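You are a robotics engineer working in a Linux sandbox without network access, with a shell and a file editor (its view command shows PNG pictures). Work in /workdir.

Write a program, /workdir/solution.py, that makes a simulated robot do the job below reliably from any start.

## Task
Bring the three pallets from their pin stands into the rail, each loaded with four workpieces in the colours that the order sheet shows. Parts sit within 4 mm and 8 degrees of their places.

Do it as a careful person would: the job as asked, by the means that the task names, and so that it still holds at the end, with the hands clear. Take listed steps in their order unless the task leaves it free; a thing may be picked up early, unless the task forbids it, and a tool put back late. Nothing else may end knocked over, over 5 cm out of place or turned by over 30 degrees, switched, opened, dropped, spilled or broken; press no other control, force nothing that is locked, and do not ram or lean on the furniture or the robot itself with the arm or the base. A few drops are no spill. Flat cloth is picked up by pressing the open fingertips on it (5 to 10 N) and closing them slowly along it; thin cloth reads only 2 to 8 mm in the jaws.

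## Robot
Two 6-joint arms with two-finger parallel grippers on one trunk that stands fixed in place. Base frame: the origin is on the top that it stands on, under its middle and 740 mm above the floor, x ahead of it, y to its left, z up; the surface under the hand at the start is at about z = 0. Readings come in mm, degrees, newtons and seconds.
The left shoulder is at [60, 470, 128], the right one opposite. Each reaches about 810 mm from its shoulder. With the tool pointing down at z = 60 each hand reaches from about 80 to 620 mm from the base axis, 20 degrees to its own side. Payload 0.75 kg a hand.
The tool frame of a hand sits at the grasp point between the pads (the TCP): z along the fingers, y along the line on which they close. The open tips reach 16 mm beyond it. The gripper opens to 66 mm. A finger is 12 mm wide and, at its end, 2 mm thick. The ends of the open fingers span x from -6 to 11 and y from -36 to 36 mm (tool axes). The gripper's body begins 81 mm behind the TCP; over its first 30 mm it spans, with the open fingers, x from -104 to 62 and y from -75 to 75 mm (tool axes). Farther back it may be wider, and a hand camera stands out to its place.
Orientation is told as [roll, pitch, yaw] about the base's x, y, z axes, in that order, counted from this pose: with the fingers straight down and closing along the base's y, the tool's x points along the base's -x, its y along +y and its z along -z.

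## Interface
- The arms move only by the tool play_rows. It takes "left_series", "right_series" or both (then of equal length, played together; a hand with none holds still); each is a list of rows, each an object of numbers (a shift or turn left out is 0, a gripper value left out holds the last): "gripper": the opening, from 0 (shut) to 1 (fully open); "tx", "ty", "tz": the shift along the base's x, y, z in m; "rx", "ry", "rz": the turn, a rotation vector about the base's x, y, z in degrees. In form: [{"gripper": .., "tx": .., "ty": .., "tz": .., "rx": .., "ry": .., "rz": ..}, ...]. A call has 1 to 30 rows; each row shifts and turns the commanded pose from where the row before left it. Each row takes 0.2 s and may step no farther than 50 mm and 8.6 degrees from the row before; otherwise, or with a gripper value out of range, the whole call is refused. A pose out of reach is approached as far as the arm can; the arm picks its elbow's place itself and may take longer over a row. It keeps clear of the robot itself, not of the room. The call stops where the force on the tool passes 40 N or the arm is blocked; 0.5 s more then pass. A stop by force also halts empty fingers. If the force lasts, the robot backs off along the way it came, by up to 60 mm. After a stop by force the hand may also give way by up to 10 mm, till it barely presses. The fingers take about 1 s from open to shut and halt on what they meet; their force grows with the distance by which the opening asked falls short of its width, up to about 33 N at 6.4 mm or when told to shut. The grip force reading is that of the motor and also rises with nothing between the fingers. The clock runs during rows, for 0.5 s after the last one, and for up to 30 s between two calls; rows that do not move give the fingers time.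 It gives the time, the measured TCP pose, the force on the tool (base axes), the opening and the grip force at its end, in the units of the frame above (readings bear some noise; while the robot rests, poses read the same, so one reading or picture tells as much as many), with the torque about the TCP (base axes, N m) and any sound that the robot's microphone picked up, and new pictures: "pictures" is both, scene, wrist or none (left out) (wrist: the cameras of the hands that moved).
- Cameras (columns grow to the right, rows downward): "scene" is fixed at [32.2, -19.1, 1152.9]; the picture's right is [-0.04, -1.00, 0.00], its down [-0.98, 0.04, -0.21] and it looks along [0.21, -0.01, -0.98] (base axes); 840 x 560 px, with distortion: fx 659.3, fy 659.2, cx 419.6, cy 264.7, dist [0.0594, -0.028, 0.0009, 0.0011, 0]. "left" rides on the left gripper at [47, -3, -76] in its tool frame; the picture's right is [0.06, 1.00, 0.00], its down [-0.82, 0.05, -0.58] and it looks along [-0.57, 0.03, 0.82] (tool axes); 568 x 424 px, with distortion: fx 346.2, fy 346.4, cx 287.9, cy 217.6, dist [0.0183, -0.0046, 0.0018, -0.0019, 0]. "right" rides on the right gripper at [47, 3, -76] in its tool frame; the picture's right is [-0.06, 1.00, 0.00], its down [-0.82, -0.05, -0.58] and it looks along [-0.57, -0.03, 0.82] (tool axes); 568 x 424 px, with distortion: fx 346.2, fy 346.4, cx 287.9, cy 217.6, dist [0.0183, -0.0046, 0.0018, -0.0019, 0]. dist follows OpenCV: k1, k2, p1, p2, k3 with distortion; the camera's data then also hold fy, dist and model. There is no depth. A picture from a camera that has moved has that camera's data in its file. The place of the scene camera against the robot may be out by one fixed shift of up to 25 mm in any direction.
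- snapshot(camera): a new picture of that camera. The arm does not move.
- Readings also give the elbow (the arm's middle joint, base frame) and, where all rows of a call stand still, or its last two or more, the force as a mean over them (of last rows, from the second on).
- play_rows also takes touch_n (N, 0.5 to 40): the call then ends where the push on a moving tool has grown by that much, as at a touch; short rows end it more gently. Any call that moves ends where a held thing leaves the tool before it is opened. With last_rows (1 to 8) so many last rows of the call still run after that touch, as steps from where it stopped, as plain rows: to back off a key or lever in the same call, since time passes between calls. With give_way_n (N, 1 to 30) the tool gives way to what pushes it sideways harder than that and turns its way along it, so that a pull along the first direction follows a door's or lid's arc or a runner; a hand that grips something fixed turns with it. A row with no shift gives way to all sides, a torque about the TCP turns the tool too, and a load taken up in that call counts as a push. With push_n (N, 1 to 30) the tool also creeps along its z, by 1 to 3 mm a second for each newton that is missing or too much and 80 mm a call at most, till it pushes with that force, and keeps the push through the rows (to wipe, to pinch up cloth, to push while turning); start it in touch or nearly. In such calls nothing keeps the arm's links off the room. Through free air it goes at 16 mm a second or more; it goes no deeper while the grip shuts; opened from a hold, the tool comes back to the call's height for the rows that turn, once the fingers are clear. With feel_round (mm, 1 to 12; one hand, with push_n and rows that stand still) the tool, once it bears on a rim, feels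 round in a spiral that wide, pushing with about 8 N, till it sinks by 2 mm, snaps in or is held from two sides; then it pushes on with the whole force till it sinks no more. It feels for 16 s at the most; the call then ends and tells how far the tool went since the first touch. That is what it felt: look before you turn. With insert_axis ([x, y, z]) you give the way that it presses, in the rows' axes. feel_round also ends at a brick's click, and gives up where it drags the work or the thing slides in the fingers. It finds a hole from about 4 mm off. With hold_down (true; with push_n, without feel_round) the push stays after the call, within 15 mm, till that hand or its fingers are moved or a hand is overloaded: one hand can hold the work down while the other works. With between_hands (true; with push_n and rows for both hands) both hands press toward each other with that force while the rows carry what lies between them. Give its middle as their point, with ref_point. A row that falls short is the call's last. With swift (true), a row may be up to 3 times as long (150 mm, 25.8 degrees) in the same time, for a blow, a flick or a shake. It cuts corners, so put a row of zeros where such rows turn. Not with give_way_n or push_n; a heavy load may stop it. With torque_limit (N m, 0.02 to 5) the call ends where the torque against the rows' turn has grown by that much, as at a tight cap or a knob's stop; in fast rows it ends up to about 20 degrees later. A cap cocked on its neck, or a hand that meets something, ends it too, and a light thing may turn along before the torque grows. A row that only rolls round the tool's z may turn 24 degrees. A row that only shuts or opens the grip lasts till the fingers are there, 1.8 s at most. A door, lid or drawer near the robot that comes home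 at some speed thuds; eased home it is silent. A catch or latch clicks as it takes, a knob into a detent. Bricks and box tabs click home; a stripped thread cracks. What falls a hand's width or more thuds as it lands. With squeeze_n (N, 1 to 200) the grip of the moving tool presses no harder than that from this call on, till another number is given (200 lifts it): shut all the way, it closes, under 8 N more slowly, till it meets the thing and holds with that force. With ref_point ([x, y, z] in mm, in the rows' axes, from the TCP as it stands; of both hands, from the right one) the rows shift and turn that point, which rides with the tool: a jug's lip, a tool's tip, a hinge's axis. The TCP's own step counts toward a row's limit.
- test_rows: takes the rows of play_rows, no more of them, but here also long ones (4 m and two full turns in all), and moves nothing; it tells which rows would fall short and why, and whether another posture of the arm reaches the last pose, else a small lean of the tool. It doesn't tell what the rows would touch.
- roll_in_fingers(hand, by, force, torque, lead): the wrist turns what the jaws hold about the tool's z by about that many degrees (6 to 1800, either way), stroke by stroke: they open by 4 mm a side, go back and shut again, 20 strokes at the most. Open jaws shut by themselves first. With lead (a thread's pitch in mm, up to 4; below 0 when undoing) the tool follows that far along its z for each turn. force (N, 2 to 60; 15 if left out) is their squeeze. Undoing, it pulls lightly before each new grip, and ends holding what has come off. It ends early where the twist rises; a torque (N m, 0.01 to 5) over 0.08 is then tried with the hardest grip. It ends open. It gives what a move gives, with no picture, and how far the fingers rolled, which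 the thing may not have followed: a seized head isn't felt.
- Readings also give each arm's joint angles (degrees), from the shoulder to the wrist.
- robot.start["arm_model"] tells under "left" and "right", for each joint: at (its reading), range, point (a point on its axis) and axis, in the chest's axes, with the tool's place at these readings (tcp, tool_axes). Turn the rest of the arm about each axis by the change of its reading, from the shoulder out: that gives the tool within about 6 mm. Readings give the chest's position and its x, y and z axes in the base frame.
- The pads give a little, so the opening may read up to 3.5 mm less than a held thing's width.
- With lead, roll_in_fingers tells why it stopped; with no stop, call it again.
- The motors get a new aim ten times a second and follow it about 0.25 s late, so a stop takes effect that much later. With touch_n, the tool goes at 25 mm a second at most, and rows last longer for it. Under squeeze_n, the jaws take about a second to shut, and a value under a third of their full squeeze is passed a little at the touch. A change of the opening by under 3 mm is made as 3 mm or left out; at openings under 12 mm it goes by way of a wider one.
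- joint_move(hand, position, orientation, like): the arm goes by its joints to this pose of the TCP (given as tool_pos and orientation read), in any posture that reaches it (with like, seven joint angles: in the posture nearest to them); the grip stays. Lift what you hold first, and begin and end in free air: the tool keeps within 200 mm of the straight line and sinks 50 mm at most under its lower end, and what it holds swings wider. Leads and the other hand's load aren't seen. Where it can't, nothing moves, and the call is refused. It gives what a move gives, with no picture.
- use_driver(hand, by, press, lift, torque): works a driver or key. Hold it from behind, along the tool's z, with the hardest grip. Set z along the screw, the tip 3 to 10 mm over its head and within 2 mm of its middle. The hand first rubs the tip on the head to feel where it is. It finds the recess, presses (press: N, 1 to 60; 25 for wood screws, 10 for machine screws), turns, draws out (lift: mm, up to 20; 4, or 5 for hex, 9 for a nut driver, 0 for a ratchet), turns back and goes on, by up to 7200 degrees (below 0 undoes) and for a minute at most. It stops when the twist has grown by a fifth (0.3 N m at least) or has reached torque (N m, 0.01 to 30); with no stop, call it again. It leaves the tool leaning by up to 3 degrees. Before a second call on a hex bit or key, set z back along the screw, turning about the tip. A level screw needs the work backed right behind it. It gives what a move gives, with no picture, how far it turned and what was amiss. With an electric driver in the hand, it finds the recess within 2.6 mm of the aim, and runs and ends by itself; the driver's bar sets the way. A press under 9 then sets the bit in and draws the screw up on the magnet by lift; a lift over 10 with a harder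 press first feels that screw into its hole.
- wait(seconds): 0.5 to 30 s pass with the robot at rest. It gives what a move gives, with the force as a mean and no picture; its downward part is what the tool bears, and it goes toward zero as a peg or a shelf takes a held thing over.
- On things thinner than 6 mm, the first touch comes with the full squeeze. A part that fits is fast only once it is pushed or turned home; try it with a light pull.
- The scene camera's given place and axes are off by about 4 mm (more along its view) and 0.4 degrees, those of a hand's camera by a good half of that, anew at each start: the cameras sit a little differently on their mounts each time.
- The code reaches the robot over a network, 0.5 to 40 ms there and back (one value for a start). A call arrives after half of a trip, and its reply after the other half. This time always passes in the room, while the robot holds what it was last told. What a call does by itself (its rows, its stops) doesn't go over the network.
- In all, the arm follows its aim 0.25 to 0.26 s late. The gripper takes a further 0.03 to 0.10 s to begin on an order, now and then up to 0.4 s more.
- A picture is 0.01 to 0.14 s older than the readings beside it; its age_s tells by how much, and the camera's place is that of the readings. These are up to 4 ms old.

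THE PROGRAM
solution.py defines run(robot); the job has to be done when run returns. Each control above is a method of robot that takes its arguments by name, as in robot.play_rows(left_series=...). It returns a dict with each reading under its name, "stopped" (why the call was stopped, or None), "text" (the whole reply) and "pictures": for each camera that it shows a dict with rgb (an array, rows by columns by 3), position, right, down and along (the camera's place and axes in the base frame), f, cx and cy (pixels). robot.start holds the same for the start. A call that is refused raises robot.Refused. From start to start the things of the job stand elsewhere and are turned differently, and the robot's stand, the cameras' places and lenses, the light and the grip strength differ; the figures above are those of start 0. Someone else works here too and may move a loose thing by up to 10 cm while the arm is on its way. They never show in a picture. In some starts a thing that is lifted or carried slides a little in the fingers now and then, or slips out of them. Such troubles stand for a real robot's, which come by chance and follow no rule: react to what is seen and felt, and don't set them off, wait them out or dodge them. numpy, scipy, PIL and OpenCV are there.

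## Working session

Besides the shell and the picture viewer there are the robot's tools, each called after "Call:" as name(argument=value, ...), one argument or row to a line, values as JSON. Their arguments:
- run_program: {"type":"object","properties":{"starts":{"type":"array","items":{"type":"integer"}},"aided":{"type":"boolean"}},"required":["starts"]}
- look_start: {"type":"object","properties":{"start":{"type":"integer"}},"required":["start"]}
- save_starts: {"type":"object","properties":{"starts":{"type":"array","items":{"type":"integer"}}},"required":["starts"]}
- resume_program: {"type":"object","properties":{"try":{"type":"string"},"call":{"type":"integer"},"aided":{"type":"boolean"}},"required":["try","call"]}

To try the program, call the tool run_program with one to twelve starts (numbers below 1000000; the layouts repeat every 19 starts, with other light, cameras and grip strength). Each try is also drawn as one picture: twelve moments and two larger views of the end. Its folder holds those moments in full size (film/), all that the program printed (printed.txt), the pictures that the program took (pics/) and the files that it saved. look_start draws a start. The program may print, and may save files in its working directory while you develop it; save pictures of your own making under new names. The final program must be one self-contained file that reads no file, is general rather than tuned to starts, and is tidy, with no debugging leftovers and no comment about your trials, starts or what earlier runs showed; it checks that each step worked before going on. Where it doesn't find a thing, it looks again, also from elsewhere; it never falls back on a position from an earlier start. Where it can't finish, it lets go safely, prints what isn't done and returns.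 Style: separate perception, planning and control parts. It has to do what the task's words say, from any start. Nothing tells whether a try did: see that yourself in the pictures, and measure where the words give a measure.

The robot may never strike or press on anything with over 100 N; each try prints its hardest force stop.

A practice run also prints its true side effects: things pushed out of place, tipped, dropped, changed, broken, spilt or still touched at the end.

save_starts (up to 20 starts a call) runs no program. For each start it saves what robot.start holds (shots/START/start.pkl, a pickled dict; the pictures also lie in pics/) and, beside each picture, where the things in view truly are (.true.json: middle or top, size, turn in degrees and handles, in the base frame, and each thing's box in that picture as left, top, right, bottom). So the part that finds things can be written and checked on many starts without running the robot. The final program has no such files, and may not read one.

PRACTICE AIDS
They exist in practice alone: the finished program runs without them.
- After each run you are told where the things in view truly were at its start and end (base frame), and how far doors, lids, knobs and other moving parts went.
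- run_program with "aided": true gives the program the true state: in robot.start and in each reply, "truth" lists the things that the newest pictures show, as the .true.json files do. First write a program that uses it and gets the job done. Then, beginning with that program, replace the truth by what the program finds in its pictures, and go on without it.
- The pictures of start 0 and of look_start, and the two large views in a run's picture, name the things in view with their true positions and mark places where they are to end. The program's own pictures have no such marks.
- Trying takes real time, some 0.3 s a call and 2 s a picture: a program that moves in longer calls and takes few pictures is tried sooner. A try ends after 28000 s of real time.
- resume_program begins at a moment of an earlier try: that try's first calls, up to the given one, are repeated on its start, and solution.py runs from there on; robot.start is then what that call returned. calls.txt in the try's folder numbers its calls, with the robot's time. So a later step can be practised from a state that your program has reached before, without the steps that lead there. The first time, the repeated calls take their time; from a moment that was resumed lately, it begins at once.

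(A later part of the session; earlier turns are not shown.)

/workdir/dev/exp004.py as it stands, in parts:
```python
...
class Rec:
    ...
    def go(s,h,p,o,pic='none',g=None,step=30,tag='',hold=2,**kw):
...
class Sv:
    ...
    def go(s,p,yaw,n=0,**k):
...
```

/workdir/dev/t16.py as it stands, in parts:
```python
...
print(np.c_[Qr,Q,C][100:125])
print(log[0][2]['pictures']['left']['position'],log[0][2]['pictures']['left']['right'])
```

View /workdir/tmp/a.png

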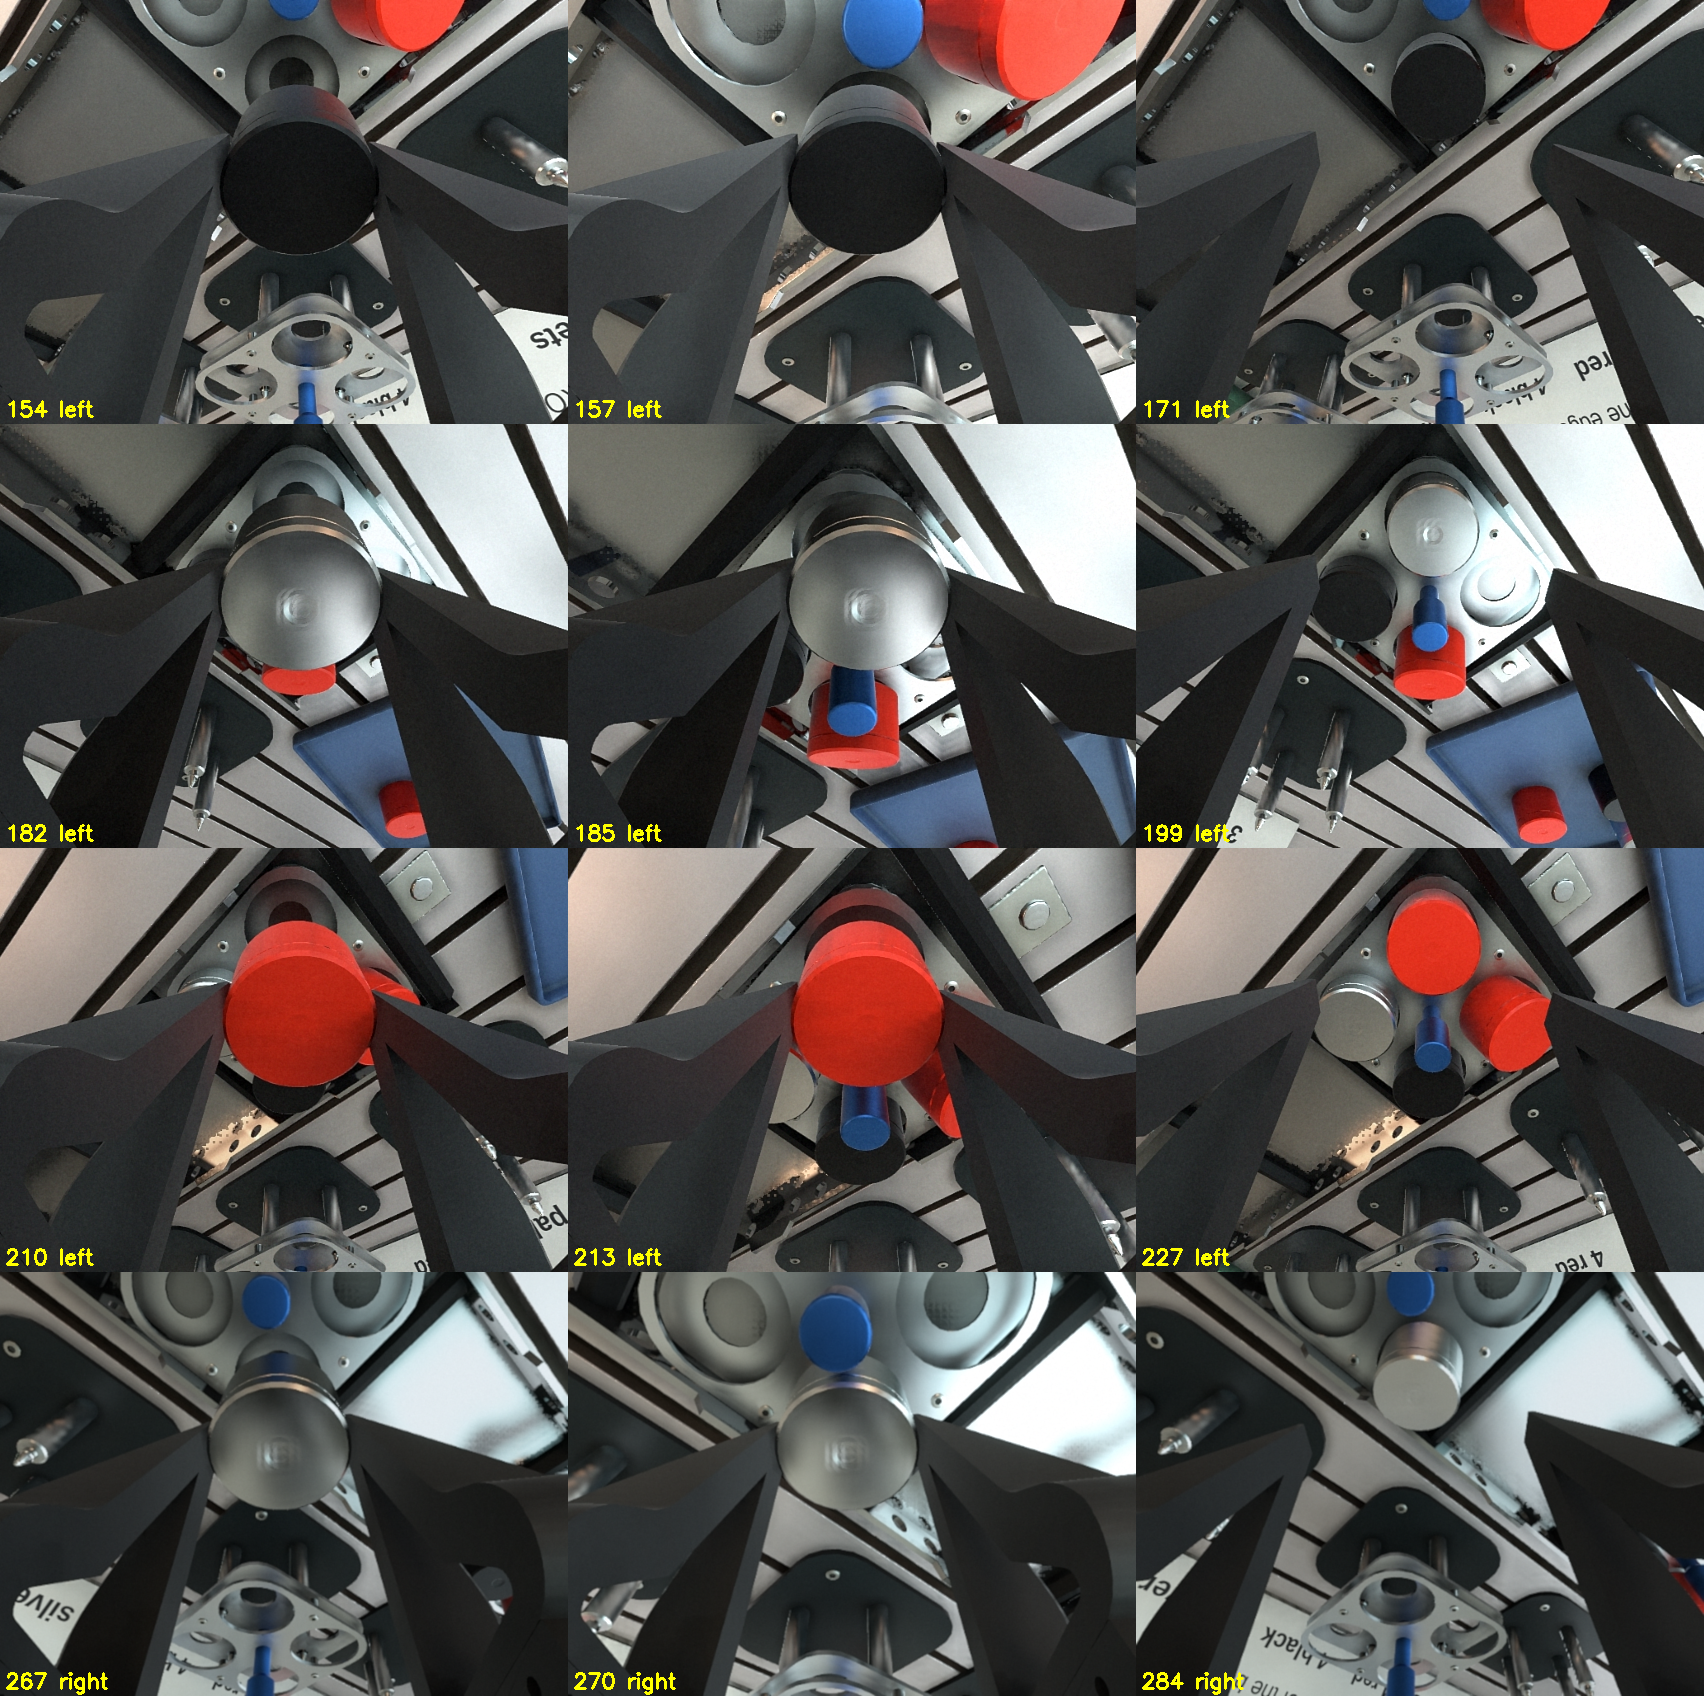

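```bash
mkdir -p /workdir/src; cd /workdir; cat > src/a_geometry.py <<'E'
"""Bring three pallets into the rail and load them as the order sheet shows.

Lengths are in mm and angles in degrees.  The world frame is the bench as the
scene camera sees it: z = 0 on its top, y along its slots.  Each arm learns
from its hand camera how its readings relate to that frame.

Parts: geometry, perception, control, planning, and the job that ties them up.
"""
import copy
from dataclasses import dataclass

import cv2
import numpy as np
from scipy import ndimage
from scipy.optimize import least_squares, linear_sum_assignment

# =============================================================================
# Geometry
# =============================================================================

X, Y, Z = np.eye(3)

SLOT_PITCH = 50.0

PIECE_RADIUS, PIECE_HEIGHT = 20.0, 30.0       # a piece's frame is at its middle

PALLET_HALF, PALLET_CORNER = 52.0, 22.0       # a pallet's frame is at its foot
POCKET_OFFSET, POCKET_RADIUS, HOLE_RADIUS = 27.0, 21.3, 10.8
POCKET_FLOOR, POCKET_RIM = 3.0, 14.3
SCREW_OFFSET = 45.0
HANDLE_RADIUS, HANDLE_TOP = 8.0, 56.0
CORNERS = ((1, 1), (1, -1), (-1, 1), (-1, -1))

STAND_HEIGHT, TRAY_FLOOR = 54.0, 4.0
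BAY_PITCH, RAIL_FLOOR = 124.0, 3.0
WALL_INNER, WALL_OUTER, WALL_TOP = 55.0, 58.0, 20.0


class Trouble(Exception):
    """A step did not work out; the job takes a fresh look and goes on."""


def turn(vector):
    """Rotation matrix of a rotation vector."""
    return cv2.Rodrigues(np.radians(np.asarray(vector, float)))[0]


def turn_vector(matrix):
    return np.degrees(cv2.Rodrigues(matrix)[0].ravel())


def turn_onto(a, b):
    """The shortest turn that brings direction a onto direction b."""
    return turn(unit(np.cross(a, b)) * angle(a, b))


def norm(v):
    return np.linalg.norm(v, axis=-1)


def unit(v):
    return v / np.maximum(norm(v), 1e-12)[..., None]


def angle(a, b):
    return np.degrees(np.arctan2(norm(np.cross(a, b)), a @ b))


def wrap(value, period):
    return (value + period / 2) % period - period / 2


def span(half, step):
    """Evenly spaced values about zero."""
    count = round(half / step)
    return np.arange(-count, count + 1) * float(step)


def grid(*axes):
    return np.stack(np.meshgrid(*axes, indexing="ij"), -1).reshape(-1, len(axes)).astype(float)


class Pose:
    """A place p and an orientation R."""

    def __init__(self, p, R=np.eye(3)):
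        self.p, self.R = np.array(p, float), R

    def __matmul__(self, other):
        if isinstance(other, Pose):
            return Pose(self @ other.p, self.R @ other.R)
        return np.asarray(other, float) @ self.R.T + self.p

    def inverse(self):
        return Pose(-self.p @ self.R, self.R.T)

    def shifted(self, shift):
        return Pose(self.p + shift, self.R)

    def raised(self, height):
        return Pose([*self.p[:2], height], self.R)

    def moved(self, step):
        """The pose after a step: a shift and a turn about its own origin."""
        return Pose(self.p + step[:3], turn(step[3:]) @ self.R)

    def step_to(self, other):
        return np.r_[other.p - self.p, turn_vector(other.R @ self.R.T)]

    @property
    def axis(self):
        return self.R[:, 2]

    @property
    def tilt(self):
        return angle(self.axis, Z)

    @property
    def yaw(self):
        return np.degrees(np.arctan2(-self.R[0, 1], self.R[1, 1]))


def upright(p, yaw=0.0):
    return Pose(p, turn(Z * yaw))


def downward(p, yaw=0.0):
    """Tool pose with the fingers straight down."""
    return Pose(p, turn(Z * yaw) @ np.diag([-1.0, 1.0, -1.0]))


def nearest_rotation(columns):
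    u, _, vt = np.linalg.svd(np.array(columns, float).T)
    return u @ vt


def seat(pallet, corner):
    """Pose of a piece that is down in one of the pallet's pockets."""
    return pallet @ Pose([*np.multiply(corner, POCKET_OFFSET), POCKET_FLOOR + PIECE_HEIGHT / 2])


E
cat > src/b_view.py <<'E'
# =============================================================================
# Perception: pictures, and outlines matched to them
# =============================================================================

class Outline:
    """Points on a thing's edges, each with the edge's direction and its sense.

    A sense of +1 or -1 tells which side is brighter; 0 leaves that open.
    """

    def __init__(self, points, directions, sense=0):
        self.points = points
        self.directions = np.broadcast_to(directions, points.shape)
        self.sense = np.broadcast_to(sense, len(points))

    def __len__(self):
        return len(self.points)

    def __getitem__(self, chosen):
        return Outline(self.points[chosen], self.directions[chosen], self.sense[chosen])

    def at(self, pose):
        return Outline(pose @ self.points, self.directions @ pose.R.T, self.sense)

    def facing(self, eye):
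        """For level, counter-clockwise edges: which have their outside turned to the eye."""
        return np.sum((eye - self.points) * np.cross(self.directions, Z), -1) > 0


def joined(parts):
    return Outline(*(np.concatenate([getattr(part, name) for part in parts])
                     for name in ("points", "directions", "sense")))


def line(start, end, count, sense=0):
    along = np.subtract(end, start, dtype=float)
    return Outline(start + np.outer((np.arange(count) + 0.5) / count, along), unit(along), sense)


def circle(centre, radius, count, sense=0):
    a = np.arange(count) * 2 * np.pi / count
    outward = np.c_[np.cos(a), np.sin(a), 0 * a]
    return Outline(centre + radius * outward, np.cross(Z, outward), sense)


def flanks(eye, radius, low, high, count):
    """The two lines where a cylinder about the z axis ends in the picture."""
    toward = unit(eye * [1, 1, 0])
    cos = min(radius / max(norm(eye[:2]), 1e-6), 1.0)
    feet = [radius * (cos * toward + side * np.sqrt(1 - cos ** 2) * np.cross(Z, toward)) for side in (-1, 1)]
    return joined([line(foot + Z * low, foot + Z * high, count if cos < 0.8 else 0) for foot in feet])


def behind(points, eye, pose, radius, height):
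    """Which points a cylinder hides from the eye."""
    local = pose.inverse()
    start, ray = local @ eye, local @ points - local @ eye
    ends = np.sort((np.array([[-height / 2], [height / 2]]) - start[2]) / (ray[:, 2] + 1e-9), axis=0)
    closest = -(ray[:, :2] @ start[:2]) / (np.sum(ray[:, :2] ** 2, -1) + 1e-9)
    reach = np.clip(closest, ends[0], np.minimum(ends[1], 1))
    return (ends[0] < 1) & (norm(start[:2] + reach[:, None] * ray[:, :2]) < radius)


@dataclass
class Fit:
    pose: Pose
    support: float      # share of the outline in sight that lies on an edge
    seen: float         # share of the outline that is in sight
    spread: np.ndarray  # standard deviation of the shift and the turn


class View:
    """A picture without its distortion, and the pose of the camera that took it."""

    def __init__(self, picture):
        self.K = np.array([[picture["f"], 0, picture["cx"]],
                           [0, picture.get("fy", picture["f"]), picture["cy"]], [0, 0, 1.0]])
        size = picture["rgb"].shape[1::-1]
        u, v = cv2.initUndistortRectifyMap(self.K, np.array(picture.get("dist", np.zeros(5)), float),
                                           None, self.K, size, cv2.CV_32FC1)
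        raw = cv2.remap(picture["rgb"].astype(np.float32), u, v, cv2.INTER_CUBIC, borderMode=cv2.BORDER_REPLICATE)
        self.rgb = np.maximum(cv2.GaussianBlur(raw, (0, 0), 0.8), 0)
        self.clear = ((u > 2) & (u < size[0] - 3) & (v > 2) & (v < size[1] - 3)).astype(np.uint8)
        self.pose = Pose(picture["position"], nearest_rotation([picture[k] for k in ("right", "down", "along")]))
        self._fields = {}

    def at(self, pose):
        view = copy.copy(self)
        view.pose = pose
        return view

    def _homogeneous(self, vectors):
        return vectors @ (self.pose.R @ self.K.T)

    def project(self, points):
        h = self._homogeneous(points - self.pose.p)
        return h[..., :2] / np.maximum(h[..., 2:], 1e-3)

    def rays(self, pixels):
        return np.concatenate([pixels, np.ones_like(pixels[..., :1])], -1) @ np.linalg.inv(self.K).T @ self.pose.R.T

    def scale(self, point):
        """Pixels per mm at a point."""
        return self.K[0, 0] / max((point - self.pose.p) @ self.pose.axis, 20.0)

    @staticmethod
    def read(image, pixels, how=cv2.INTER_LINEAR):
        table = np.clip(pixels, -9, 9999).astype(np.float32).reshape(len(pixels), -1, 2)
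        parts = [cv2.remap(image, table[i:i + 30000], None, how) for i in range(0, len(table), 30000)]
        return np.concatenate(parts or [image[:0, :1]]).reshape(pixels.shape[:-1] + image.shape[2:])

    def sees(self, points):
        return self.read(self.clear, self.project(points), cv2.INTER_NEAREST) > 0

    def colours(self, points):
        return self.read(self.rgb, self.project(points))

    def plan(self, xs, ys, z):
        """Brightness on a level grid, and where that is in sight."""
        points = grid(xs, ys, [z]).reshape(len(xs), len(ys), 3)
        return self.colours(points).mean(-1), self.sees(points)

    def _field(self, blur):
        """Edge direction at each pixel as a doubled angle, of length 1 where the edge is plain."""
        if blur not in self._fields:
            image = cv2.GaussianBlur(np.sqrt(self.rgb + 8), (0, 0), blur)
            gv, gu = np.gradient(image, axis=(0, 1))
            uu, vv, uv = (np.sum(a * b, -1) for a, b in ((gu, gu), (gv, gv), (gu, gv)))
            floor = 0.09 / np.hypot(blur, 0.8)
            self._fields[blur] = np.dstack([uu - vv, 2 * uv]) / (uu + vv + np.float32(floor ** 2))[..., None]
        return self._fields[blur]

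    def match(self, outline, shifts, step):
        """How well the outline meets edges under each of many shifts that lie a step apart."""
        blur = float(np.clip(round(step * self.scale(outline.points.mean(0)) * 0.9) / 2, 0.5, 4))
        field = self._field(blur) * self.clear[..., None]
        start = self._homogeneous(outline.points - self.pose.p).astype(np.float32)
        along = self._homogeneous(outline.directions).astype(np.float32)
        scores = []
        for i in range(0, len(shifts), 2000):
            h = start + self._homogeneous(shifts[i:i + 2000]).astype(np.float32)[:, None]
            pixels = h[..., :2] / np.maximum(h[..., 2:], 1e-3)
            tu, tv = (along[:, k] - pixels[..., k] * along[:, 2] for k in (0, 1))
            found = self.read(field, pixels)
            agree = (found[..., 0] * (tv * tv - tu * tu) - found[..., 1] * 2 * tu * tv) / (tu * tu + tv * tv + 1e-9)
            seen = self.read(self.clear, pixels, cv2.INTER_NEAREST).sum(1)
            scores.append(agree.sum(1) / np.maximum(seen, 0.6 * len(outline)))
        return np.concatenate(scores)

    def edges(self, outline, reach):
        """For each point the way across the edge, how far off the edge is, and whether there is one."""
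        pixels = self.project(outline.points)
        along = unit(self.project(outline.points + 0.1 * outline.directions) - pixels)
        across = np.c_[-along[:, 1], along[:, 0]]
        offsets = span(reach + 0.5, 0.25)
        band = pixels[:, None] + offsets[:, None] * across[:, None]
        profile = sum(self.read(self.rgb, band + side * along[:, None], cv2.INTER_CUBIC) for side in (-1, 0, 1)) / 3
        slope = profile[:, 4:] - profile[:, :-4]
        strength = np.where(outline.sense[:, None] == 0, norm(slope), outline.sense[:, None] * slope.sum(-1) / 3 ** 0.5)
        best = strength.argmax(1)
        found = (best > 0) & (best < strength.shape[1] - 1) & (strength.max(1) > 1.5 + 0.03 * profile.mean((1, 2)))
        return across, offsets[2 + best], found

    def fit(self, shape, pose, slack, reaches=(4, 3, 2, 2)):
        """Settle a shape on the picture's edges.

        shape(pose, eye) gives the outline in the world; slack tells how far
        the shift and the turn may be expected to go.
        """
        first, stiffness = pose, np.diag(np.asarray(slack, float) ** -2)
        for reach in reaches:
            whole = shape(pose, self.pose.p)
            outline = whole[self.sees(whole.points)]
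            if len(outline) < 8:
                return Fit(first, 0.0, 0.0, np.asarray(slack, float))
            across, offset, found = self.edges(outline, reach)
            pixels = self.project(outline.points)
            pull = np.stack([np.sum((self.project(outline.points + 0.01 * e) - pixels) * across, -1) * 100
                             for e in (X, Y, Z)], -1)
            slopes = np.c_[pull, np.radians(np.cross(outline.points - pose.p, pull))]
            step = np.zeros(6)
            for width in np.geomspace(reach, reach / 4, 6):
                weighted = slopes.T * (found / (1 + ((offset - slopes @ step) / width) ** 2))
                information = weighted @ slopes + stiffness
                step = np.linalg.solve(information, weighted @ offset - stiffness @ first.step_to(pose))
            pose = pose.moved(step)
        support = np.mean(found & (np.abs(offset - slopes @ step) < 0.8))
        return Fit(pose, support, len(outline) / len(whole), np.sqrt(np.diag(np.linalg.inv(information))))


def peaks(scores, places, apart, count):
    """Indices of the best scores whose places lie apart from each other."""
    scores, chosen = scores.copy(), []
    while len(chosen) < count and scores.max() > 0:
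        chosen.append(int(scores.argmax()))
        scores[norm(places - places[chosen[-1]]) < apart] = -1
    return chosen


E
cat > src/c_bench.py <<'E'
# =============================================================================
# Perception: the fingers, the bench and the rail
# =============================================================================

def camera_mount(hand):
    """Where a hand's camera is meant to sit, in the tool frame."""
    side = 1 if hand == "right" else -1
    return Pose([47.0, 2.8 * side, -75.6], nearest_rotation(
        [[-0.0598 * side, 0.9982, 0], [-0.8166, -0.0489 * side, -0.5752], [-0.5741, -0.0345 * side, 0.818]]))


def finger_corners(side, gap):
    """Near and far corner of a fingertip and a point up each of its edges, in the tool frame."""
    y = side * gap / 2
    if side < 0:
        return np.array([[8.49, y, 16.91], [-1.63, y, 16.90], [-9.43, y, -30], [14.42, y - 17, -15]])
    return np.array([[8.85, y, 15.89], [-1.15, y, 16.01], [-8.91, y, -30], [14.55, y + 17, -15]])


def measure_mount(view, hand, gap):
    """The camera's true pose in the tool frame, from the open fingers in its picture."""
    parts = []
    for side in (-1, 1):
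        near, far, inner, outer = finger_corners(side, gap)
        parts += [line(near, far, 12, side)[1:-1], line(far, inner, 24, side)[2:-2],
                  line(near + Y * side * 1.5, outer, 20, -side)[2:-2]]
    fingers = joined(parts)
    view = view.at(camera_mount(hand))
    shifts = grid(*[span(7, 0.7)] * 3)
    scores = view.match(fingers, shifts, 0.7)
    fits = [view.fit(lambda pose, eye: fingers.at(pose), Pose(shifts[i]), [3, 3, 3, 0.1, 0.1, 0.1])
            for i in peaks(scores, shifts, 2, 5)]
    best = max(fits, key=lambda fit: fit.support, default=None)
    return best.pose.inverse() @ view.pose if best and best.support > 0.6 else None


def mask_fingers(view, mount, gap):
    """Take the fingers out of the part of the picture that is in sight."""
    mask = np.zeros_like(view.clear)
    for side in (-1, 1):
        near, far, inner, outer = finger_corners(side, gap)
        knuckle = near + 1.25 * (outer - near)
        corners = [near, far, far + 1.6 * (inner - far), far + 1.6 * (inner - far) + Y * side * 150,
                   knuckle + Y * side * 150, knuckle]
        cv2.fillPoly(mask, [view.at(mount).project(np.array(corners)).round().astype(np.int32)], 1)
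    view.clear = view.clear * (1 - cv2.dilate(mask, np.ones((9, 9), np.uint8)))


def slot_rays(view):
    """Pairs of rays onto the two edges of dark stripes that run about along y."""
    eye = view.pose.p
    reach = min(1.6 * eye[2], 750)
    xs, ys = eye[0] + span(reach, 0.5), eye[1] + span(reach, reach / 64)
    plan, seen = (a.T for a in view.plan(xs, ys, 0))
    plan = plan * seen
    middle = ndimage.uniform_filter1d(plan, 7, axis=1)
    darkest = ndimage.minimum_filter1d(plan, 13, axis=1)
    beside = np.minimum(np.roll(darkest, 17, 1), np.roll(darkest, -17, 1))
    dips = seen & (middle < 0.6 * beside) & (beside > 35) & (middle == ndimage.minimum_filter1d(middle, 29, axis=1))
    pairs = []
    for row, column in zip(*np.nonzero(dips[:, 20:-20])):
        column += 20
        ends = []
        for side in (-1, 1):
            profile = plan[row, column::side][:16]
            level = (middle[row, column] + profile[14]) / 2
            k = np.argmax(profile > level)
            if k > 0:
                ends.append(xs[column] + side * 0.5 * (k - (profile[k] - level) / (profile[k] - profile[k - 1])))
        if len(ends) == 2 and 3 < ends[1] - ends[0] < 10:
            pairs.append([[x, ys[row], 0] for x in ends])
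    return unit(np.reshape(pairs, (-1, 2, 3)) - eye)


def fit_slots(view, phase, doubt):
    """The step that brings the camera into line with the bench's slots.

    The slots lie at x = phase + k * SLOT_PITCH; doubt is the covariance of the
    camera's pose.  Gives the step and the information gained, or None.
    """
    rays, eye = slot_rays(view), view.pose.p
    if len(rays) < 40:
        return None
    sigma, stiffness = np.sqrt(np.diag(doubt)), np.linalg.inv(doubt)
    some = rays.mean(1)[np.linspace(0, len(rays) - 1, 150).astype(int)]
    turns = grid(*[span(min(3 * s, 9), min(160 / eye[2], 1)) for s in sigma[3:]])
    turned = np.array([turn(v) for v in turns]) @ some.T
    starts = []
    for dz in span(min(3 * sigma[2], 36), 3):
        beat = np.exp(2j * np.pi / SLOT_PITCH * (eye[0] - phase - (eye[2] + dz) * turned[:, 0] / turned[:, 2])).mean(1)
        steps = np.c_[-np.angle(beat) * SLOT_PITCH / (2 * np.pi), np.tile([0, dz], (len(beat), 1)), turns]
        scores = np.abs(beat) - 0.01 * np.sum((steps / (sigma + 1)) ** 2, -1)
        starts.append((scores.max(), steps[scores.argmax()]))

    def misses(step):
        r = rays @ turn(step[3:]).T
        x = eye[0] + step[0] - (eye[2] + step[2]) * np.mean(r[..., 0] / r[..., 2], 1)
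        return wrap(x - phase, SLOT_PITCH) * r[:, 0, 2] ** 2 * view.K[0, 0] / eye[2]

    step, root = max(starts, key=lambda start: start[0])[1], np.linalg.cholesky(stiffness)
    for width in (3, 1, 0.4):
        step = least_squares(lambda s: np.r_[misses(s), 0.3 * s @ root], step, loss="cauchy", f_scale=width).x
    good = np.abs(misses(step)) < 0.8
    if good.sum() < 40 or good.mean() < 0.55:
        return None
    slopes = np.stack([(misses(step + 1e-3 * e) - misses(step))[good] * 1e3 for e in np.eye(6)], -1)
    return step, slopes.T @ slopes / 0.6 ** 2


def divider_scores(view, xs, ys, dividers):
    """For a grid of middles, 1 mm apart in y: how dark the dividers at these offsets stand out."""
    pad = int(np.max(np.abs(dividers))) + 20
    step = xs[1] - xs[0]
    extra = round(56 / step)
    plan, seen = view.plan(xs[0] + step * np.arange(-extra, len(xs) + extra),
                           ys[0] + np.arange(-pad, len(ys) + pad), RAIL_FLOOR)
    level = ndimage.uniform_filter1d(np.log(plan + 10), 9, axis=1)
    seen = ndimage.minimum_filter1d(seen, 37, axis=1)
    dip = np.clip(np.minimum(np.roll(level, 14, 1), np.roll(level, -14, 1)) - level, -0.3, 1.0)
    bars = ndimage.uniform_filter1d(dip * seen, 2 * extra + 1, axis=0)[extra:-extra]
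    return np.mean([bars[:, pad + round(d):pad + round(d) + len(ys)] for d in dividers], axis=0)


def find_rail(view):
    """The rail's middle on the bench, roughly, or None."""
    xs, ys = 300 + span(250, 2), span(300, 1)
    scores = divider_scores(view, xs, ys, BAY_PITCH * np.array([-1.5, -0.5, 0.5, 1.5]))
    i, j = np.unravel_index(scores.argmax(), scores.shape)
    return np.array([xs[i], ys[j], RAIL_FLOOR]) if scores[i, j] > 0.2 else None


E
cat > dev/build.sh <<'E'
#!/bin/bash
cd /workdir; cat src/[a-z]_*.py > dev/sol.py; python -c "import ast;ast.parse(open('dev/sol.py').read())" && python -m pyflakes dev/sol.py 2>/dev/null; true
E
chmod +x dev/build.sh; dev/build.sh
cat > dev/common.py <<'E'
import sys,pickle,json,glob,time; sys.path.insert(0,'/workdir/dev')
from sol import *
np.set_printoptions(precision=2,suppress=True,linewidth=220,floatmode='fixed',sign=' ')
def shot(i): return pickle.load(open(f'/workdir/shots/{i}/start.pkl','rb'))
def truth(i,cam='scene'): return json.load(open(glob.glob(f'/workdir/shots/{i}/pics/*{cam}*.true.json')[0]))['things']
def load(run): return pickle.load(open(f'/workdir/runs/{run}/log.pkl','rb'))
def bgr(v,k=1,gamma=1,mask=False):
    im=(255*(np.clip(v.rgb,0,255)/255)**gamma).astype(np.uint8)[...,::-1].copy()
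    if mask: im[v.clear==0]=im[v.clear==0]//2+np.array([40,0,40],np.uint8)
    return cv2.resize(im,None,fx=k,fy=k,interpolation=cv2.INTER_CUBIC if k>=1 else cv2.INTER_AREA)
def draw(im,v,pts,k=1,col=(0,255,255),r=1):
    for u in v.project(pts):
        if abs(u).max()<3000: cv2.circle(im,tuple((((u+.5)*k-.5)*8).round().astype(int)),int(r*8),col,-1,cv2.LINE_AA,3)
def text(im,t,xy=None,col=(0,255,255),s=.6): cv2.putText(im,t,xy or (5,im.shape[0]-8),0,s,col,2 if s>.5 else 1)
def sheet(ims,cols,out='/workdir/tmp/a.png'):
    ims=list(ims)
    while len(ims)%cols: ims.append(ims[0]*0)
    cv2.imwrite(out,np.vstack([np.hstack(ims[k:k+cols]) for k in range(0,len(ims),cols)]))
def top(v,c,half,z,res,gamma=.7):
    P=grid(c[0]-span(half,res),c[1]-span(half,res),[z]); n=len(span(half,res))
    return (255*(np.clip(v.colours(P.reshape(n,n,3)),0,255)/255)**gamma).astype(np.uint8)[...,::-1].copy()
E
cat > dev/t20.py <<'E'
from common import *
for i in range(19):
    s=shot(i); t0=time.time(); v=View(s['pictures']['scene'])
    r=fit_slots(v,0,np.diag([100,1,15,.5,.5,.5])**2)
    if r is None: print(i,'no slots'); continue
    st=r[0].copy(); ph=-st[0]; st[0]=0; v=v.at(v.pose.moved(st)); rail=find_rail(v)
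    T=sorted([t['centre'] for t in truth(i) if 'pallet' in t['name']],key=lambda c:-c[1])
    out=[]
    for h in('left','right'):
        m=measure_mount(View(s['pictures'][h]),h,s[h+'_finger_gap']); out.append(None if m is None else camera_mount(h).step_to(m)[:3])
    print(i,st[2:],'phase %.1f'%ph,rail,'rel %.1f'%((rail[0]-ph)%50) if rail is not None else '',T[1],*out,'%.1fs'%(time.time()-t0))
E
cd dev; python t20.py
```

```text
0 [-17.84  -0.07  -0.09  -0.07] phase -2.4 [ 272.00   79.00    3.00] rel 24.4 [410.0, 75.0, 82.0] [-1.69 -2.23  0.91] [ 2.42  2.28 -2.76] 1.7s
1 [-15.97   0.26   0.34  -0.15] phase -12.7 [ 212.00   82.00    3.00] rel 24.7 [360.0, 75.0, 82.0] [-0.43 -1.52  0.38] [ 2.64  0.53 -1.60] 3.2s
2 [-14.23   0.01   0.08  -0.26] phase -14.8 [ 258.00   29.00    3.00] rel 22.8 [410.0, 25.0, 82.0] [-2.08  0.55  3.65] [ 1.35 -0.31 -1.84] 1.2s
3 [-15.63   0.15  -0.49  -0.02] phase 35.3 [ 258.00   17.00    3.00] rel 22.7 [410.0, 25.0, 82.0] [-1.37  2.97 -1.53] [ 4.55  0.56 -2.58] 1.3s
4 [-21.01   0.20   0.09   0.08] phase 0.4 [ 276.00   26.00    3.00] rel 25.6 [410.0, 25.0, 82.0] [ 1.62 -0.71  0.99] [-0.21 -1.08  1.06] 1.2s
5 [-11.75   0.65  -0.30   0.17] phase -3.9 [ 270.00   74.00    3.00] rel 23.9 [410.0, 75.0, 82.0] [-2.52  2.52  2.55] [-1.93 -0.41  0.55] 1.3s
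6 [-13.36   0.12   0.16   0.09] phase -6.5 [ 268.00   34.00    3.00] rel 24.5 [410.0, 25.0, 82.0] [-2.04 -1.56 -1.24] [-1.04  0.49 -0.87] 3.1s
7 [-7.04 -0.31  0.26  0.21] phase -19.7 [252.00 -17.00   3.00] rel 21.7 [410.0, -25.0, 82.0] [-1.77 -2.86  4.04] [-1.23 -1.53  5.75] 1.3s
8 [-0.01  0.37 -0.10  0.11] phase -12.2 [ 162.00   82.00    3.00] rel 24.2 [310.0, 75.0, 82.0] [ 0.56 -1.47  0.09] [ 0.96 -1.81 -0.82] 1.6s
9 [-18.39   0.29   0.03   0.22] phase 27.4 [ 252.00   25.00    3.00] rel 24.6 [410.0, 25.0, 82.0] [-3.63  0.56  2.26] [-0.44  0.65 -0.31] 1.3s
10 [-5.99 -0.02  0.41  0.38] phase -10.7 [ 264.00   16.00    3.00] rel 24.7 [410.0, 25.0, 82.0] [ 0.15  1.04  1.41] [-3.45  0.33  2.37] 1.3s
11 [-6.25  0.30 -0.54 -0.20] phase 32.4 [ 258.00   31.00    3.00] rel 25.6 [410.0, 25.0, 82.0] [-0.33  1.60 -1.23] [ 1.86 -1.16 -1.75] 1.3s
12 [-14.73  -0.13   0.02   0.15] phase -15.3 [ 256.00   26.00    3.00] rel 21.3 [410.0, 25.0, 82.0] [-1.11  1.50 -3.14] [ 0.76  1.66  2.15] 1.2s
13 [-10.75  -0.22  -0.07   0.04] phase -0.3 [ 274.00   20.00    3.00] rel 24.3 [410.0, 25.0, 82.0] [-0.44 -3.25  1.59] [ 3.81  0.75 -3.08] 1.0s
14 [-10.68  -0.07  -0.02   0.11] phase -3.1 [ 270.00   69.00    3.00] rel 23.1 [410.0, 75.0, 82.0] [-0.48  0.58 -1.52] [-3.03 -1.59  5.99] 1.6s
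15 [-11.65   0.30   0.14  -0.08] phase -17.7 [ 256.00   25.00    3.00] rel 23.7 [410.0, 25.0, 82.0] [ 1.10  3.19 -2.93] [-0.29  0.61  0.22] 1.2s
16 [-10.44   0.08   0.13   0.03] phase -14.9 [ 260.00   67.00    3.00] rel 24.9 [410.0, 75.0, 82.0] [ 1.54  0.53  1.66] [ 2.39 -0.30 -2.64] 2.5s
17 [-13.15   0.40  -0.36  -0.19] phase 25.4 [ 250.00   22.00    3.00] rel 24.6 [383.0, 122.0, 32.0] [-0.57  0.45  0.24] [ 1.33 -0.13 -0.41] 1.3s
18 [-10.77   0.03  -0.02   0.12] phase -16.8 [ 256.00   21.00    3.00] rel 22.8 [410.0, 25.0, 82.0] [ 1.01  0.36 -1.02] [ 0.34 -0.51  0.24] 1.4s
```

```bash
cd /workdir; cat > src/g_model.py <<'E'
# =============================================================================
# Control: the arm's kinematics, its errors and its friction
# =============================================================================

JOINTS = [0, 1, 3, 4, 5, 6]     # the readings that stand for real joints


class Chain:
    """The arm as its motors report it."""

    def __init__(self, start, hand):
        model = start["arm_model"][hand]
        chest = np.round(start["chest position"])
        self.home = np.array(model["at"], float)[JOINTS]
        self.limits = np.array(model["range"], float)[JOINTS]
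        self.points = np.array(model["point"], float)[JOINTS] + chest
        self.axes = unit(np.array(model["axis"], float)[JOINTS])
        self.tool = Pose(model["tcp"] + chest, nearest_rotation(model["tool_axes"]))

    def forward(self, q):
        """The tool's pose, and each joint's axis with a point on it."""
        link, axes, points = Pose([0, 0, 0]), [], []
        for axis, point, change in zip(self.axes, self.points, q - self.home):
            axes.append(link.R @ axis)
            points.append(link @ point)
            R = turn(axis * change)
            link = link @ Pose(point - R @ point, R)
        return link @ self.tool, np.array(axes), np.array(points)

    def pose(self, q):
        return self.forward(q)[0]

    def inverse(self, pose, q):
        """Joint angles near q that give this pose, or None."""
        for _ in range(40):
            here, axes, points = self.forward(q)
            change = np.linalg.lstsq(jacobian(axes, points, here.p), here.step_to(pose), rcond=None)[0]
            largest = np.abs(change).max()
            q = q + change * min(1, 15 / max(largest, 1e-9))
            if largest < 1e-2:
                return q
        return None


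def jacobian(axes, points, point):
    return np.r_[np.radians(np.cross(axes, point - points)).T, axes.T]


class Calibration:
    """What lies between the readings and the tool's true pose in the world.

    A Kalman filter over six joint offsets, the sag of three joints under the
    hand's weight, the base's shift and a small turn of the camera.
    """

    SAGGING = [1, 2, 4]
    SCATTER = np.diag([0.4, 0.4, 0.4, 0.12, 0.12, 0.12]) ** 2

    def __init__(self, chain, mount):
        self.chain, self.mount = chain, mount
        self.state = np.zeros(15)
        self.doubt = np.diag([2.0] * 6 + [0.5] * 3 + [15, 15, 1.5] + [0.2] * 3) ** 2

    def _loads(self, q):
        tool, axes, points = self.chain.forward(q)
        return np.sum(np.cross(Z, tool @ [0, 0, -130] - points) * axes, -1)[self.SAGGING] / 300

    def _offsets(self, q):
        offsets = self.state[:6].copy()
        offsets[self.SAGGING] += self.state[6:9] * self._loads(q)
        return offsets

    def tool(self, q):
        return self.chain.pose(q + self._offsets(q)).shifted(self.state[9:12])

    def camera(self, q):
        return self.tool(q) @ Pose(self.mount.p, turn(self.state[12:]) @ self.mount.R)

    def joints(self, pose, near):
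        """The readings at which the tool truly has this pose, or None."""
        offsets = self._offsets(near)
        true = self.chain.inverse(pose.shifted(-self.state[9:12]), near + offsets)
        return None if true is None else true - self._offsets(true - offsets)

    def _slopes(self, q):
        tool, axes, points = self.chain.forward(q + self._offsets(q))
        moves = jacobian(axes, points, tool @ self.mount.p)
        return np.c_[moves, moves[:, self.SAGGING] * self._loads(q), np.eye(6, 3), np.r_[np.zeros((3, 3)), tool.R]]

    def camera_doubt(self, q):
        slopes = self._slopes(q)
        return slopes @ self.doubt @ slopes.T + self.SCATTER

    def learn(self, q, step, information):
        """Take in that the camera was found this step away from where it was expected."""
        spread = self.doubt @ self._slopes(q).T
        weight = information @ np.linalg.inv(np.eye(6) + self.camera_doubt(q) @ information)
        if step @ weight @ step > 60:
            return False
        self.state = self.state + spread @ weight @ step
        self.doubt = self.doubt - spread @ weight @ spread.T
        return True


class Friction:
    """How far each joint trails its command: a bias, plus a dead band against the way it turns."""

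    def __init__(self):
        self.state = np.c_[np.zeros(6), [0.28, 0.6, 0.42, 0.2, 0.12, 0.25]]
        self.doubt = np.tile(np.diag([0.7, 0.07]) ** 2, (6, 1, 1))

    def lead(self, way):
        return self.state[:, 0] + way * self.state[:, 1]

    def forget(self, degrees):
        self.doubt[:, 0, 0] += degrees ** 2

    def learn(self, way, lag):
        row = np.c_[np.ones(6), way]
        spread = np.einsum("jab,jb->ja", self.doubt, row)
        expected = np.sum(spread * row, -1) + 0.1 ** 2 + ((1 - np.abs(way)) * self.state[:, 1]) ** 2
        gain = spread / expected[:, None]
        self.state += gain * (lag - self.lead(way))[:, None]
        self.state[:, 1] = np.clip(self.state[:, 1], 0.05, 1.0)
        self.doubt -= gain[:, :, None] * spread[:, None, :]


def read_pose(reply, hand):
    roll, pitch, yaw = reply[hand + "_orientation"]
    return Pose(reply[hand + "_tool_pos"], turn(Z * yaw) @ turn(Y * pitch) @ turn(X * roll) @ downward(Z).R)


def read_joints(chain, reply, hand):
    """Joint angles from the tool's pose, which is read more finely than they are."""
    coarse = np.array(reply[hand + "_joint angles"], float)[JOINTS]
    fine = chain.inverse(read_pose(reply, hand), coarse)
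    return fine if fine is not None and np.abs(fine - coarse).max() < 0.5 else coarse


E
dev/build.sh; cd dev; cat > t21.py <<'E'
from common import *
log=load('004_start0'); s=log[0][2]
print(s['arm_model']['left']['range'],s['chest position'])
V={}
for h in('left','right'):
    ch=Chain(s,h); m=measure_mount(View(s['pictures'][h]),h,s[h+'_finger_gap']); cal=Calibration(ch,m); cal.doubt[9,9]=4; cal.doubt[10,10]=1
    items=[(i,o) for i,(n,k,o) in enumerate(log) if h in (o.get('pictures') or {})]
    for i,o in items:
        t0=time.time(); q=read_joints(ch,o,h); v=View(o['pictures'][h]); mask_fingers(v,m,o[h+'_finger_gap']); v=v.at(cal.camera(q))
        r=fit_slots(v,40,cal.camera_doubt(q))
        ok=r and cal.learn(q,*r)
        print(h,i,log[i][1].get('tag'),None if r is None else (r[0],np.sqrt(np.diag(np.linalg.inv(r[1]+np.eye(6)*1e-3)))),ok,'%.1f'%(time.time()-t0))
    print(cal.state,np.sqrt(np.diag(cal.doubt)))
    for i,o in items:
        q=read_joints(ch,o,h); v=View(o['pictures'][h]); mask_fingers(v,m,o[h+'_finger_gap']); V[i]=(v.at(cal.camera(q)),cal.tool(q),o[h+'_finger_gap'])
pickle.dump(V,open('../tmp/views4.pkl','wb'))
E
python t21.py | sed 's/array//g'
```

```text
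[[-175.0, 175.0], [-104.0, 70.0], [0.0, 0.0], [2.0, 178.0], [-175.0, 175.0], [-105.0, 126.0], [-175.0, 175.0]] [-0.1, -0.2, 127.9]
left 0 None (([-2.16, -0.37,  0.31,  0.02, -1.37, -0.61]), ([  0.46,  31.62,   0.82,   0.09,   0.10,   0.05])) True 6.3
left 92 p1 pic (([-0.31, -1.28, -2.35, -0.06,  0.19,  0.10]), ([  0.81,  31.62,   0.91,   0.47,   0.19,   0.18])) True 0.0
left 97 grip None None 0.0
left 99 lift pic None None 0.0
left 101 carry pic None None 0.0
left 106 hover pic None None 0.0
left 109 down pic None None 0.0
left 115 look pic (([-0.57, -0.80,  0.06, -0.12,  0.12,  0.07]), ([  0.49,  31.62,   1.81,   0.32,   0.29,   0.35])) True 0.0
left 119 w1 pic (([ 0.12,  0.04,  0.17,  0.12,  0.16,  0.06]), ([  0.59,  31.62,   2.54,   0.28,   0.52,   0.25])) True 0.0
left 123 grip (([  0.61,   3.67,  16.34,   0.64,   4.14,   0.61]), ([  1.71,  31.62,   0.87,   0.81,   0.33,   0.72])) False 0.0
left 126 wcarry pic (([-0.12,  0.00, -0.01, -0.24, -0.07, -0.11]), ([  0.40,  31.62,   0.36,   0.17,   0.09,   0.11])) True 0.0
left 129 whover pic (([-0.01, -0.16, -0.33, -0.02,  0.02, -0.07]), ([  0.77,  31.62,   0.65,   0.42,   0.18,   0.27])) True 0.0
left 136 wlow pic (([ 0.10, -0.09, -0.22, -0.06,  0.06, -0.05]), ([  0.89,  31.62,   0.78,   0.51,   0.20,   0.35])) True 0.0
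left 139 win2 pic (([ 0.17, -0.04, -0.06, -0.05,  0.04, -0.04]), ([  0.79,  31.62,   0.71,   0.48,   0.16,   0.33])) True 0.0
left 143 wup2 pic (([ 0.08,  0.00,  0.20, -0.09, -0.05,  0.00]), ([  0.29,  31.62,   0.35,   0.15,   0.07,   0.10])) True 0.0
left 147 w1 pic (([-0.49,  0.05,  0.45, -0.19,  0.08, -0.06]), ([  0.84,  31.62,   0.64,   0.40,   0.11,   0.42])) True 0.0
left 151 grip None None 0.0
left 154 wcarry pic None None 0.0
left 157 whover pic None None 0.0
left 164 wlow pic None None 0.0
left 167 win2 pic None None 0.0
left 171 wup2 pic (([-0.32, -0.22, -0.23, -0.13, -0.00,  0.10]), ([  0.31,  31.62,   0.55,   0.22,   0.09,   0.14])) True 0.0
left 175 w1 pic (([-0.58,  0.28, -0.07, -0.01, -0.00, -0.13]), ([  0.33,  31.62,   0.47,   0.18,   0.10,   0.13])) True 0.0
left 179 grip (([-0.73,  0.08,  0.05, -0.02, -0.01, -0.31]), ([  2.97,  31.62,  27.75,   0.61,   7.91,   0.45])) True 0.0
left 182 wcarry pic (([ 0.00,  0.00,  0.12, -0.01,  0.05,  0.04]), ([  0.55,  31.62,   0.31,   0.19,   0.12,   0.14])) True 0.0
left 185 whover pic (([-0.02, -0.03, -0.02, -0.05,  0.06,  0.02]), ([  1.01,  31.62,   1.17,   0.57,   0.34,   0.27])) True 0.0
left 192 wlow pic None None 0.0
left 195 win2 pic None None 0.1
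left 199 wup2 pic (([ 0.31,  0.10,  0.34, -0.09,  0.05,  0.07]), ([  0.37,  31.62,   0.30,   0.15,   0.08,   0.12])) True 0.0
left 203 w1 pic (([-0.42,  0.00,  0.10,  0.05,  0.04,  0.16]), ([  0.51,  31.62,   2.11,   0.26,   0.44,   0.25])) True 0.0
left 207 grip (([-0.29, -0.01, -0.14, -0.02,  0.05,  0.10]), ([  1.36,  31.62,  30.10,   0.69,   7.24,   0.69])) True 0.0
left 210 wcarry pic (([-0.07, -0.05,  0.23, -0.16,  0.08,  0.11]), ([  0.47,  31.62,   0.58,   0.21,   0.15,   0.15])) True 0.0
left 213 whover pic None None 0.0
left 220 wlow pic None None 0.0
left 223 win2 pic None None 0.0
left 227 wup2 pic (([-0.28, -0.12,  0.49, -0.11,  0.13,  0.14]), ([  0.37,  31.62,   0.60,   0.23,   0.12,   0.17])) True 0.0
[ 0.20 -0.32  0.26 -0.06 -1.14 -0.27  0.14 -0.42  0.00 -3.84  0.00 -0.08 -0.05  0.08  0.19] [ 0.12  0.35  0.35  0.06  0.13  0.21  0.17  0.27  0.50  1.12  1.00  0.61  0.05  0.06  0.15]
right 0 None (([ 1.15, -1.31,  3.66, -2.97,  1.67,  1.95]), ([  0.68,  31.62,   0.93,   0.36,   0.15,   0.17])) True 3.0
right 233 p1 pic (([ 2.99, -1.80, -1.50, -0.16,  0.12,  0.07]), ([  0.46,  31.62,   0.95,   0.24,   0.17,   0.17])) True 0.0
right 238 grip None None 0.0
right 240 lift pic None None 0.0
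right 242 carry pic None None 0.0
right 247 hover pic None None 0.0
right 250 down pic None None 0.0
right 256 look pic (([ 0.74, -0.25,  0.42, -0.13,  0.23, -0.13]), ([  0.51,  31.62,   1.77,   0.30,   0.28,   0.31])) True 0.0
right 260 w1 pic (([-0.87, -0.41, -0.21,  0.02,  0.20, -0.01]), ([  0.54,  31.62,   0.56,   0.29,   0.10,   0.29])) True 0.0
right 264 grip (([-0.46, -0.21, -0.01, -0.01, -0.05,  0.07]), ([  3.29,  31.62,   1.52,   1.67,   0.28,   2.26])) True 0.0
right 267 wcarry pic (([ 0.10, -0.15,  0.29, -0.02,  0.03, -0.11]), ([  2.22,  31.62,   1.06,   0.69,   0.45,   0.35])) True 0.0
right 270 whover pic None None 0.0
right 277 wlow pic None None 0.0
right 280 win2 pic None None 0.0
right 284 wup2 pic (([ 0.17, -0.16,  0.25, -0.04,  0.06, -0.15]), ([  0.33,  31.62,   0.52,   0.20,   0.09,   0.12])) True 0.0
right 288 w1 pic (([-0.48, -0.08,  0.65, -0.16,  0.13, -0.02]), ([  0.56,  31.62,   1.49,   0.26,   0.25,   0.21])) True 0.0
right 292 grip (([ 0.04,  0.03,  0.15, -0.02, -0.08,  0.00]), ([  4.59,  31.62,  30.47,   1.10,   6.51,   1.13])) True 0.0
right 295 wcarry pic (([ 0.91, -0.21,  0.43, -0.08,  0.11, -0.16]), ([  0.45,  31.62,   0.40,   0.15,   0.12,   0.11])) True 0.0
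right 298 whover pic None None 0.0
right 305 wlow pic None None 0.0
right 308 win2 pic (([  -7.29,   20.39, -104.73,  -42.34,   -0.06,    0.06]), ([  1.30,  31.62,   0.96,   0.83,   1.13,   1.34])) False 0.1
right 312 wup2 pic (([ 0.44, -0.14,  0.11, -0.08,  0.12, -0.04]), ([  0.38,  31.62,   0.31,   0.16,   0.08,   0.10])) True 0.0
[ 0.82 -0.02 -0.11 -3.00  1.27 -0.81  0.23 -0.30  0.02  2.11  0.00  1.05  0.08 -0.12 -0.07] [ 0.11  0.42  0.39  0.08  0.19  0.21  0.16  0.37  0.50  1.13  1.00  1.19  0.07  0.08  0.17]
```

```bash
cd /workdir/dev; cat > t22.py <<'E'
from common import *
V=pickle.load(open('../tmp/views4.pkl','rb'))
ims=[]
for i,c,z in((115,(261,197),17.3),(256,(261,-49),17.3)):
    im=top(V[i][0],c,70,z,.16)
    for k in range(-70,71,10):
        u=int((70-k)/.16); cv2.line(im,(0,u),(10,u),(0,255,255)); text(im,str(k),(12,u+4),s=.4); cv2.line(im,(u,0),(u,10),(0,255,255)); text(im,str(k),(u-8,22),s=.4)
    ims.append(im)
a=np.hstack(ims)
b=[cv2.resize(bgr(V[i][0],1,.7)[y:y+200,x:x+200],(584,584),interpolation=cv2.INTER_CUBIC) for i,x,y in((126,200,40),(154,200,65),(182,200,55))]
b=np.hstack(b); b=cv2.resize(b,(a.shape[1],584))
cv2.imwrite('../tmp/a.png',np.vstack([a,b]))
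E
python t22.py
```

```text
(no output)
```

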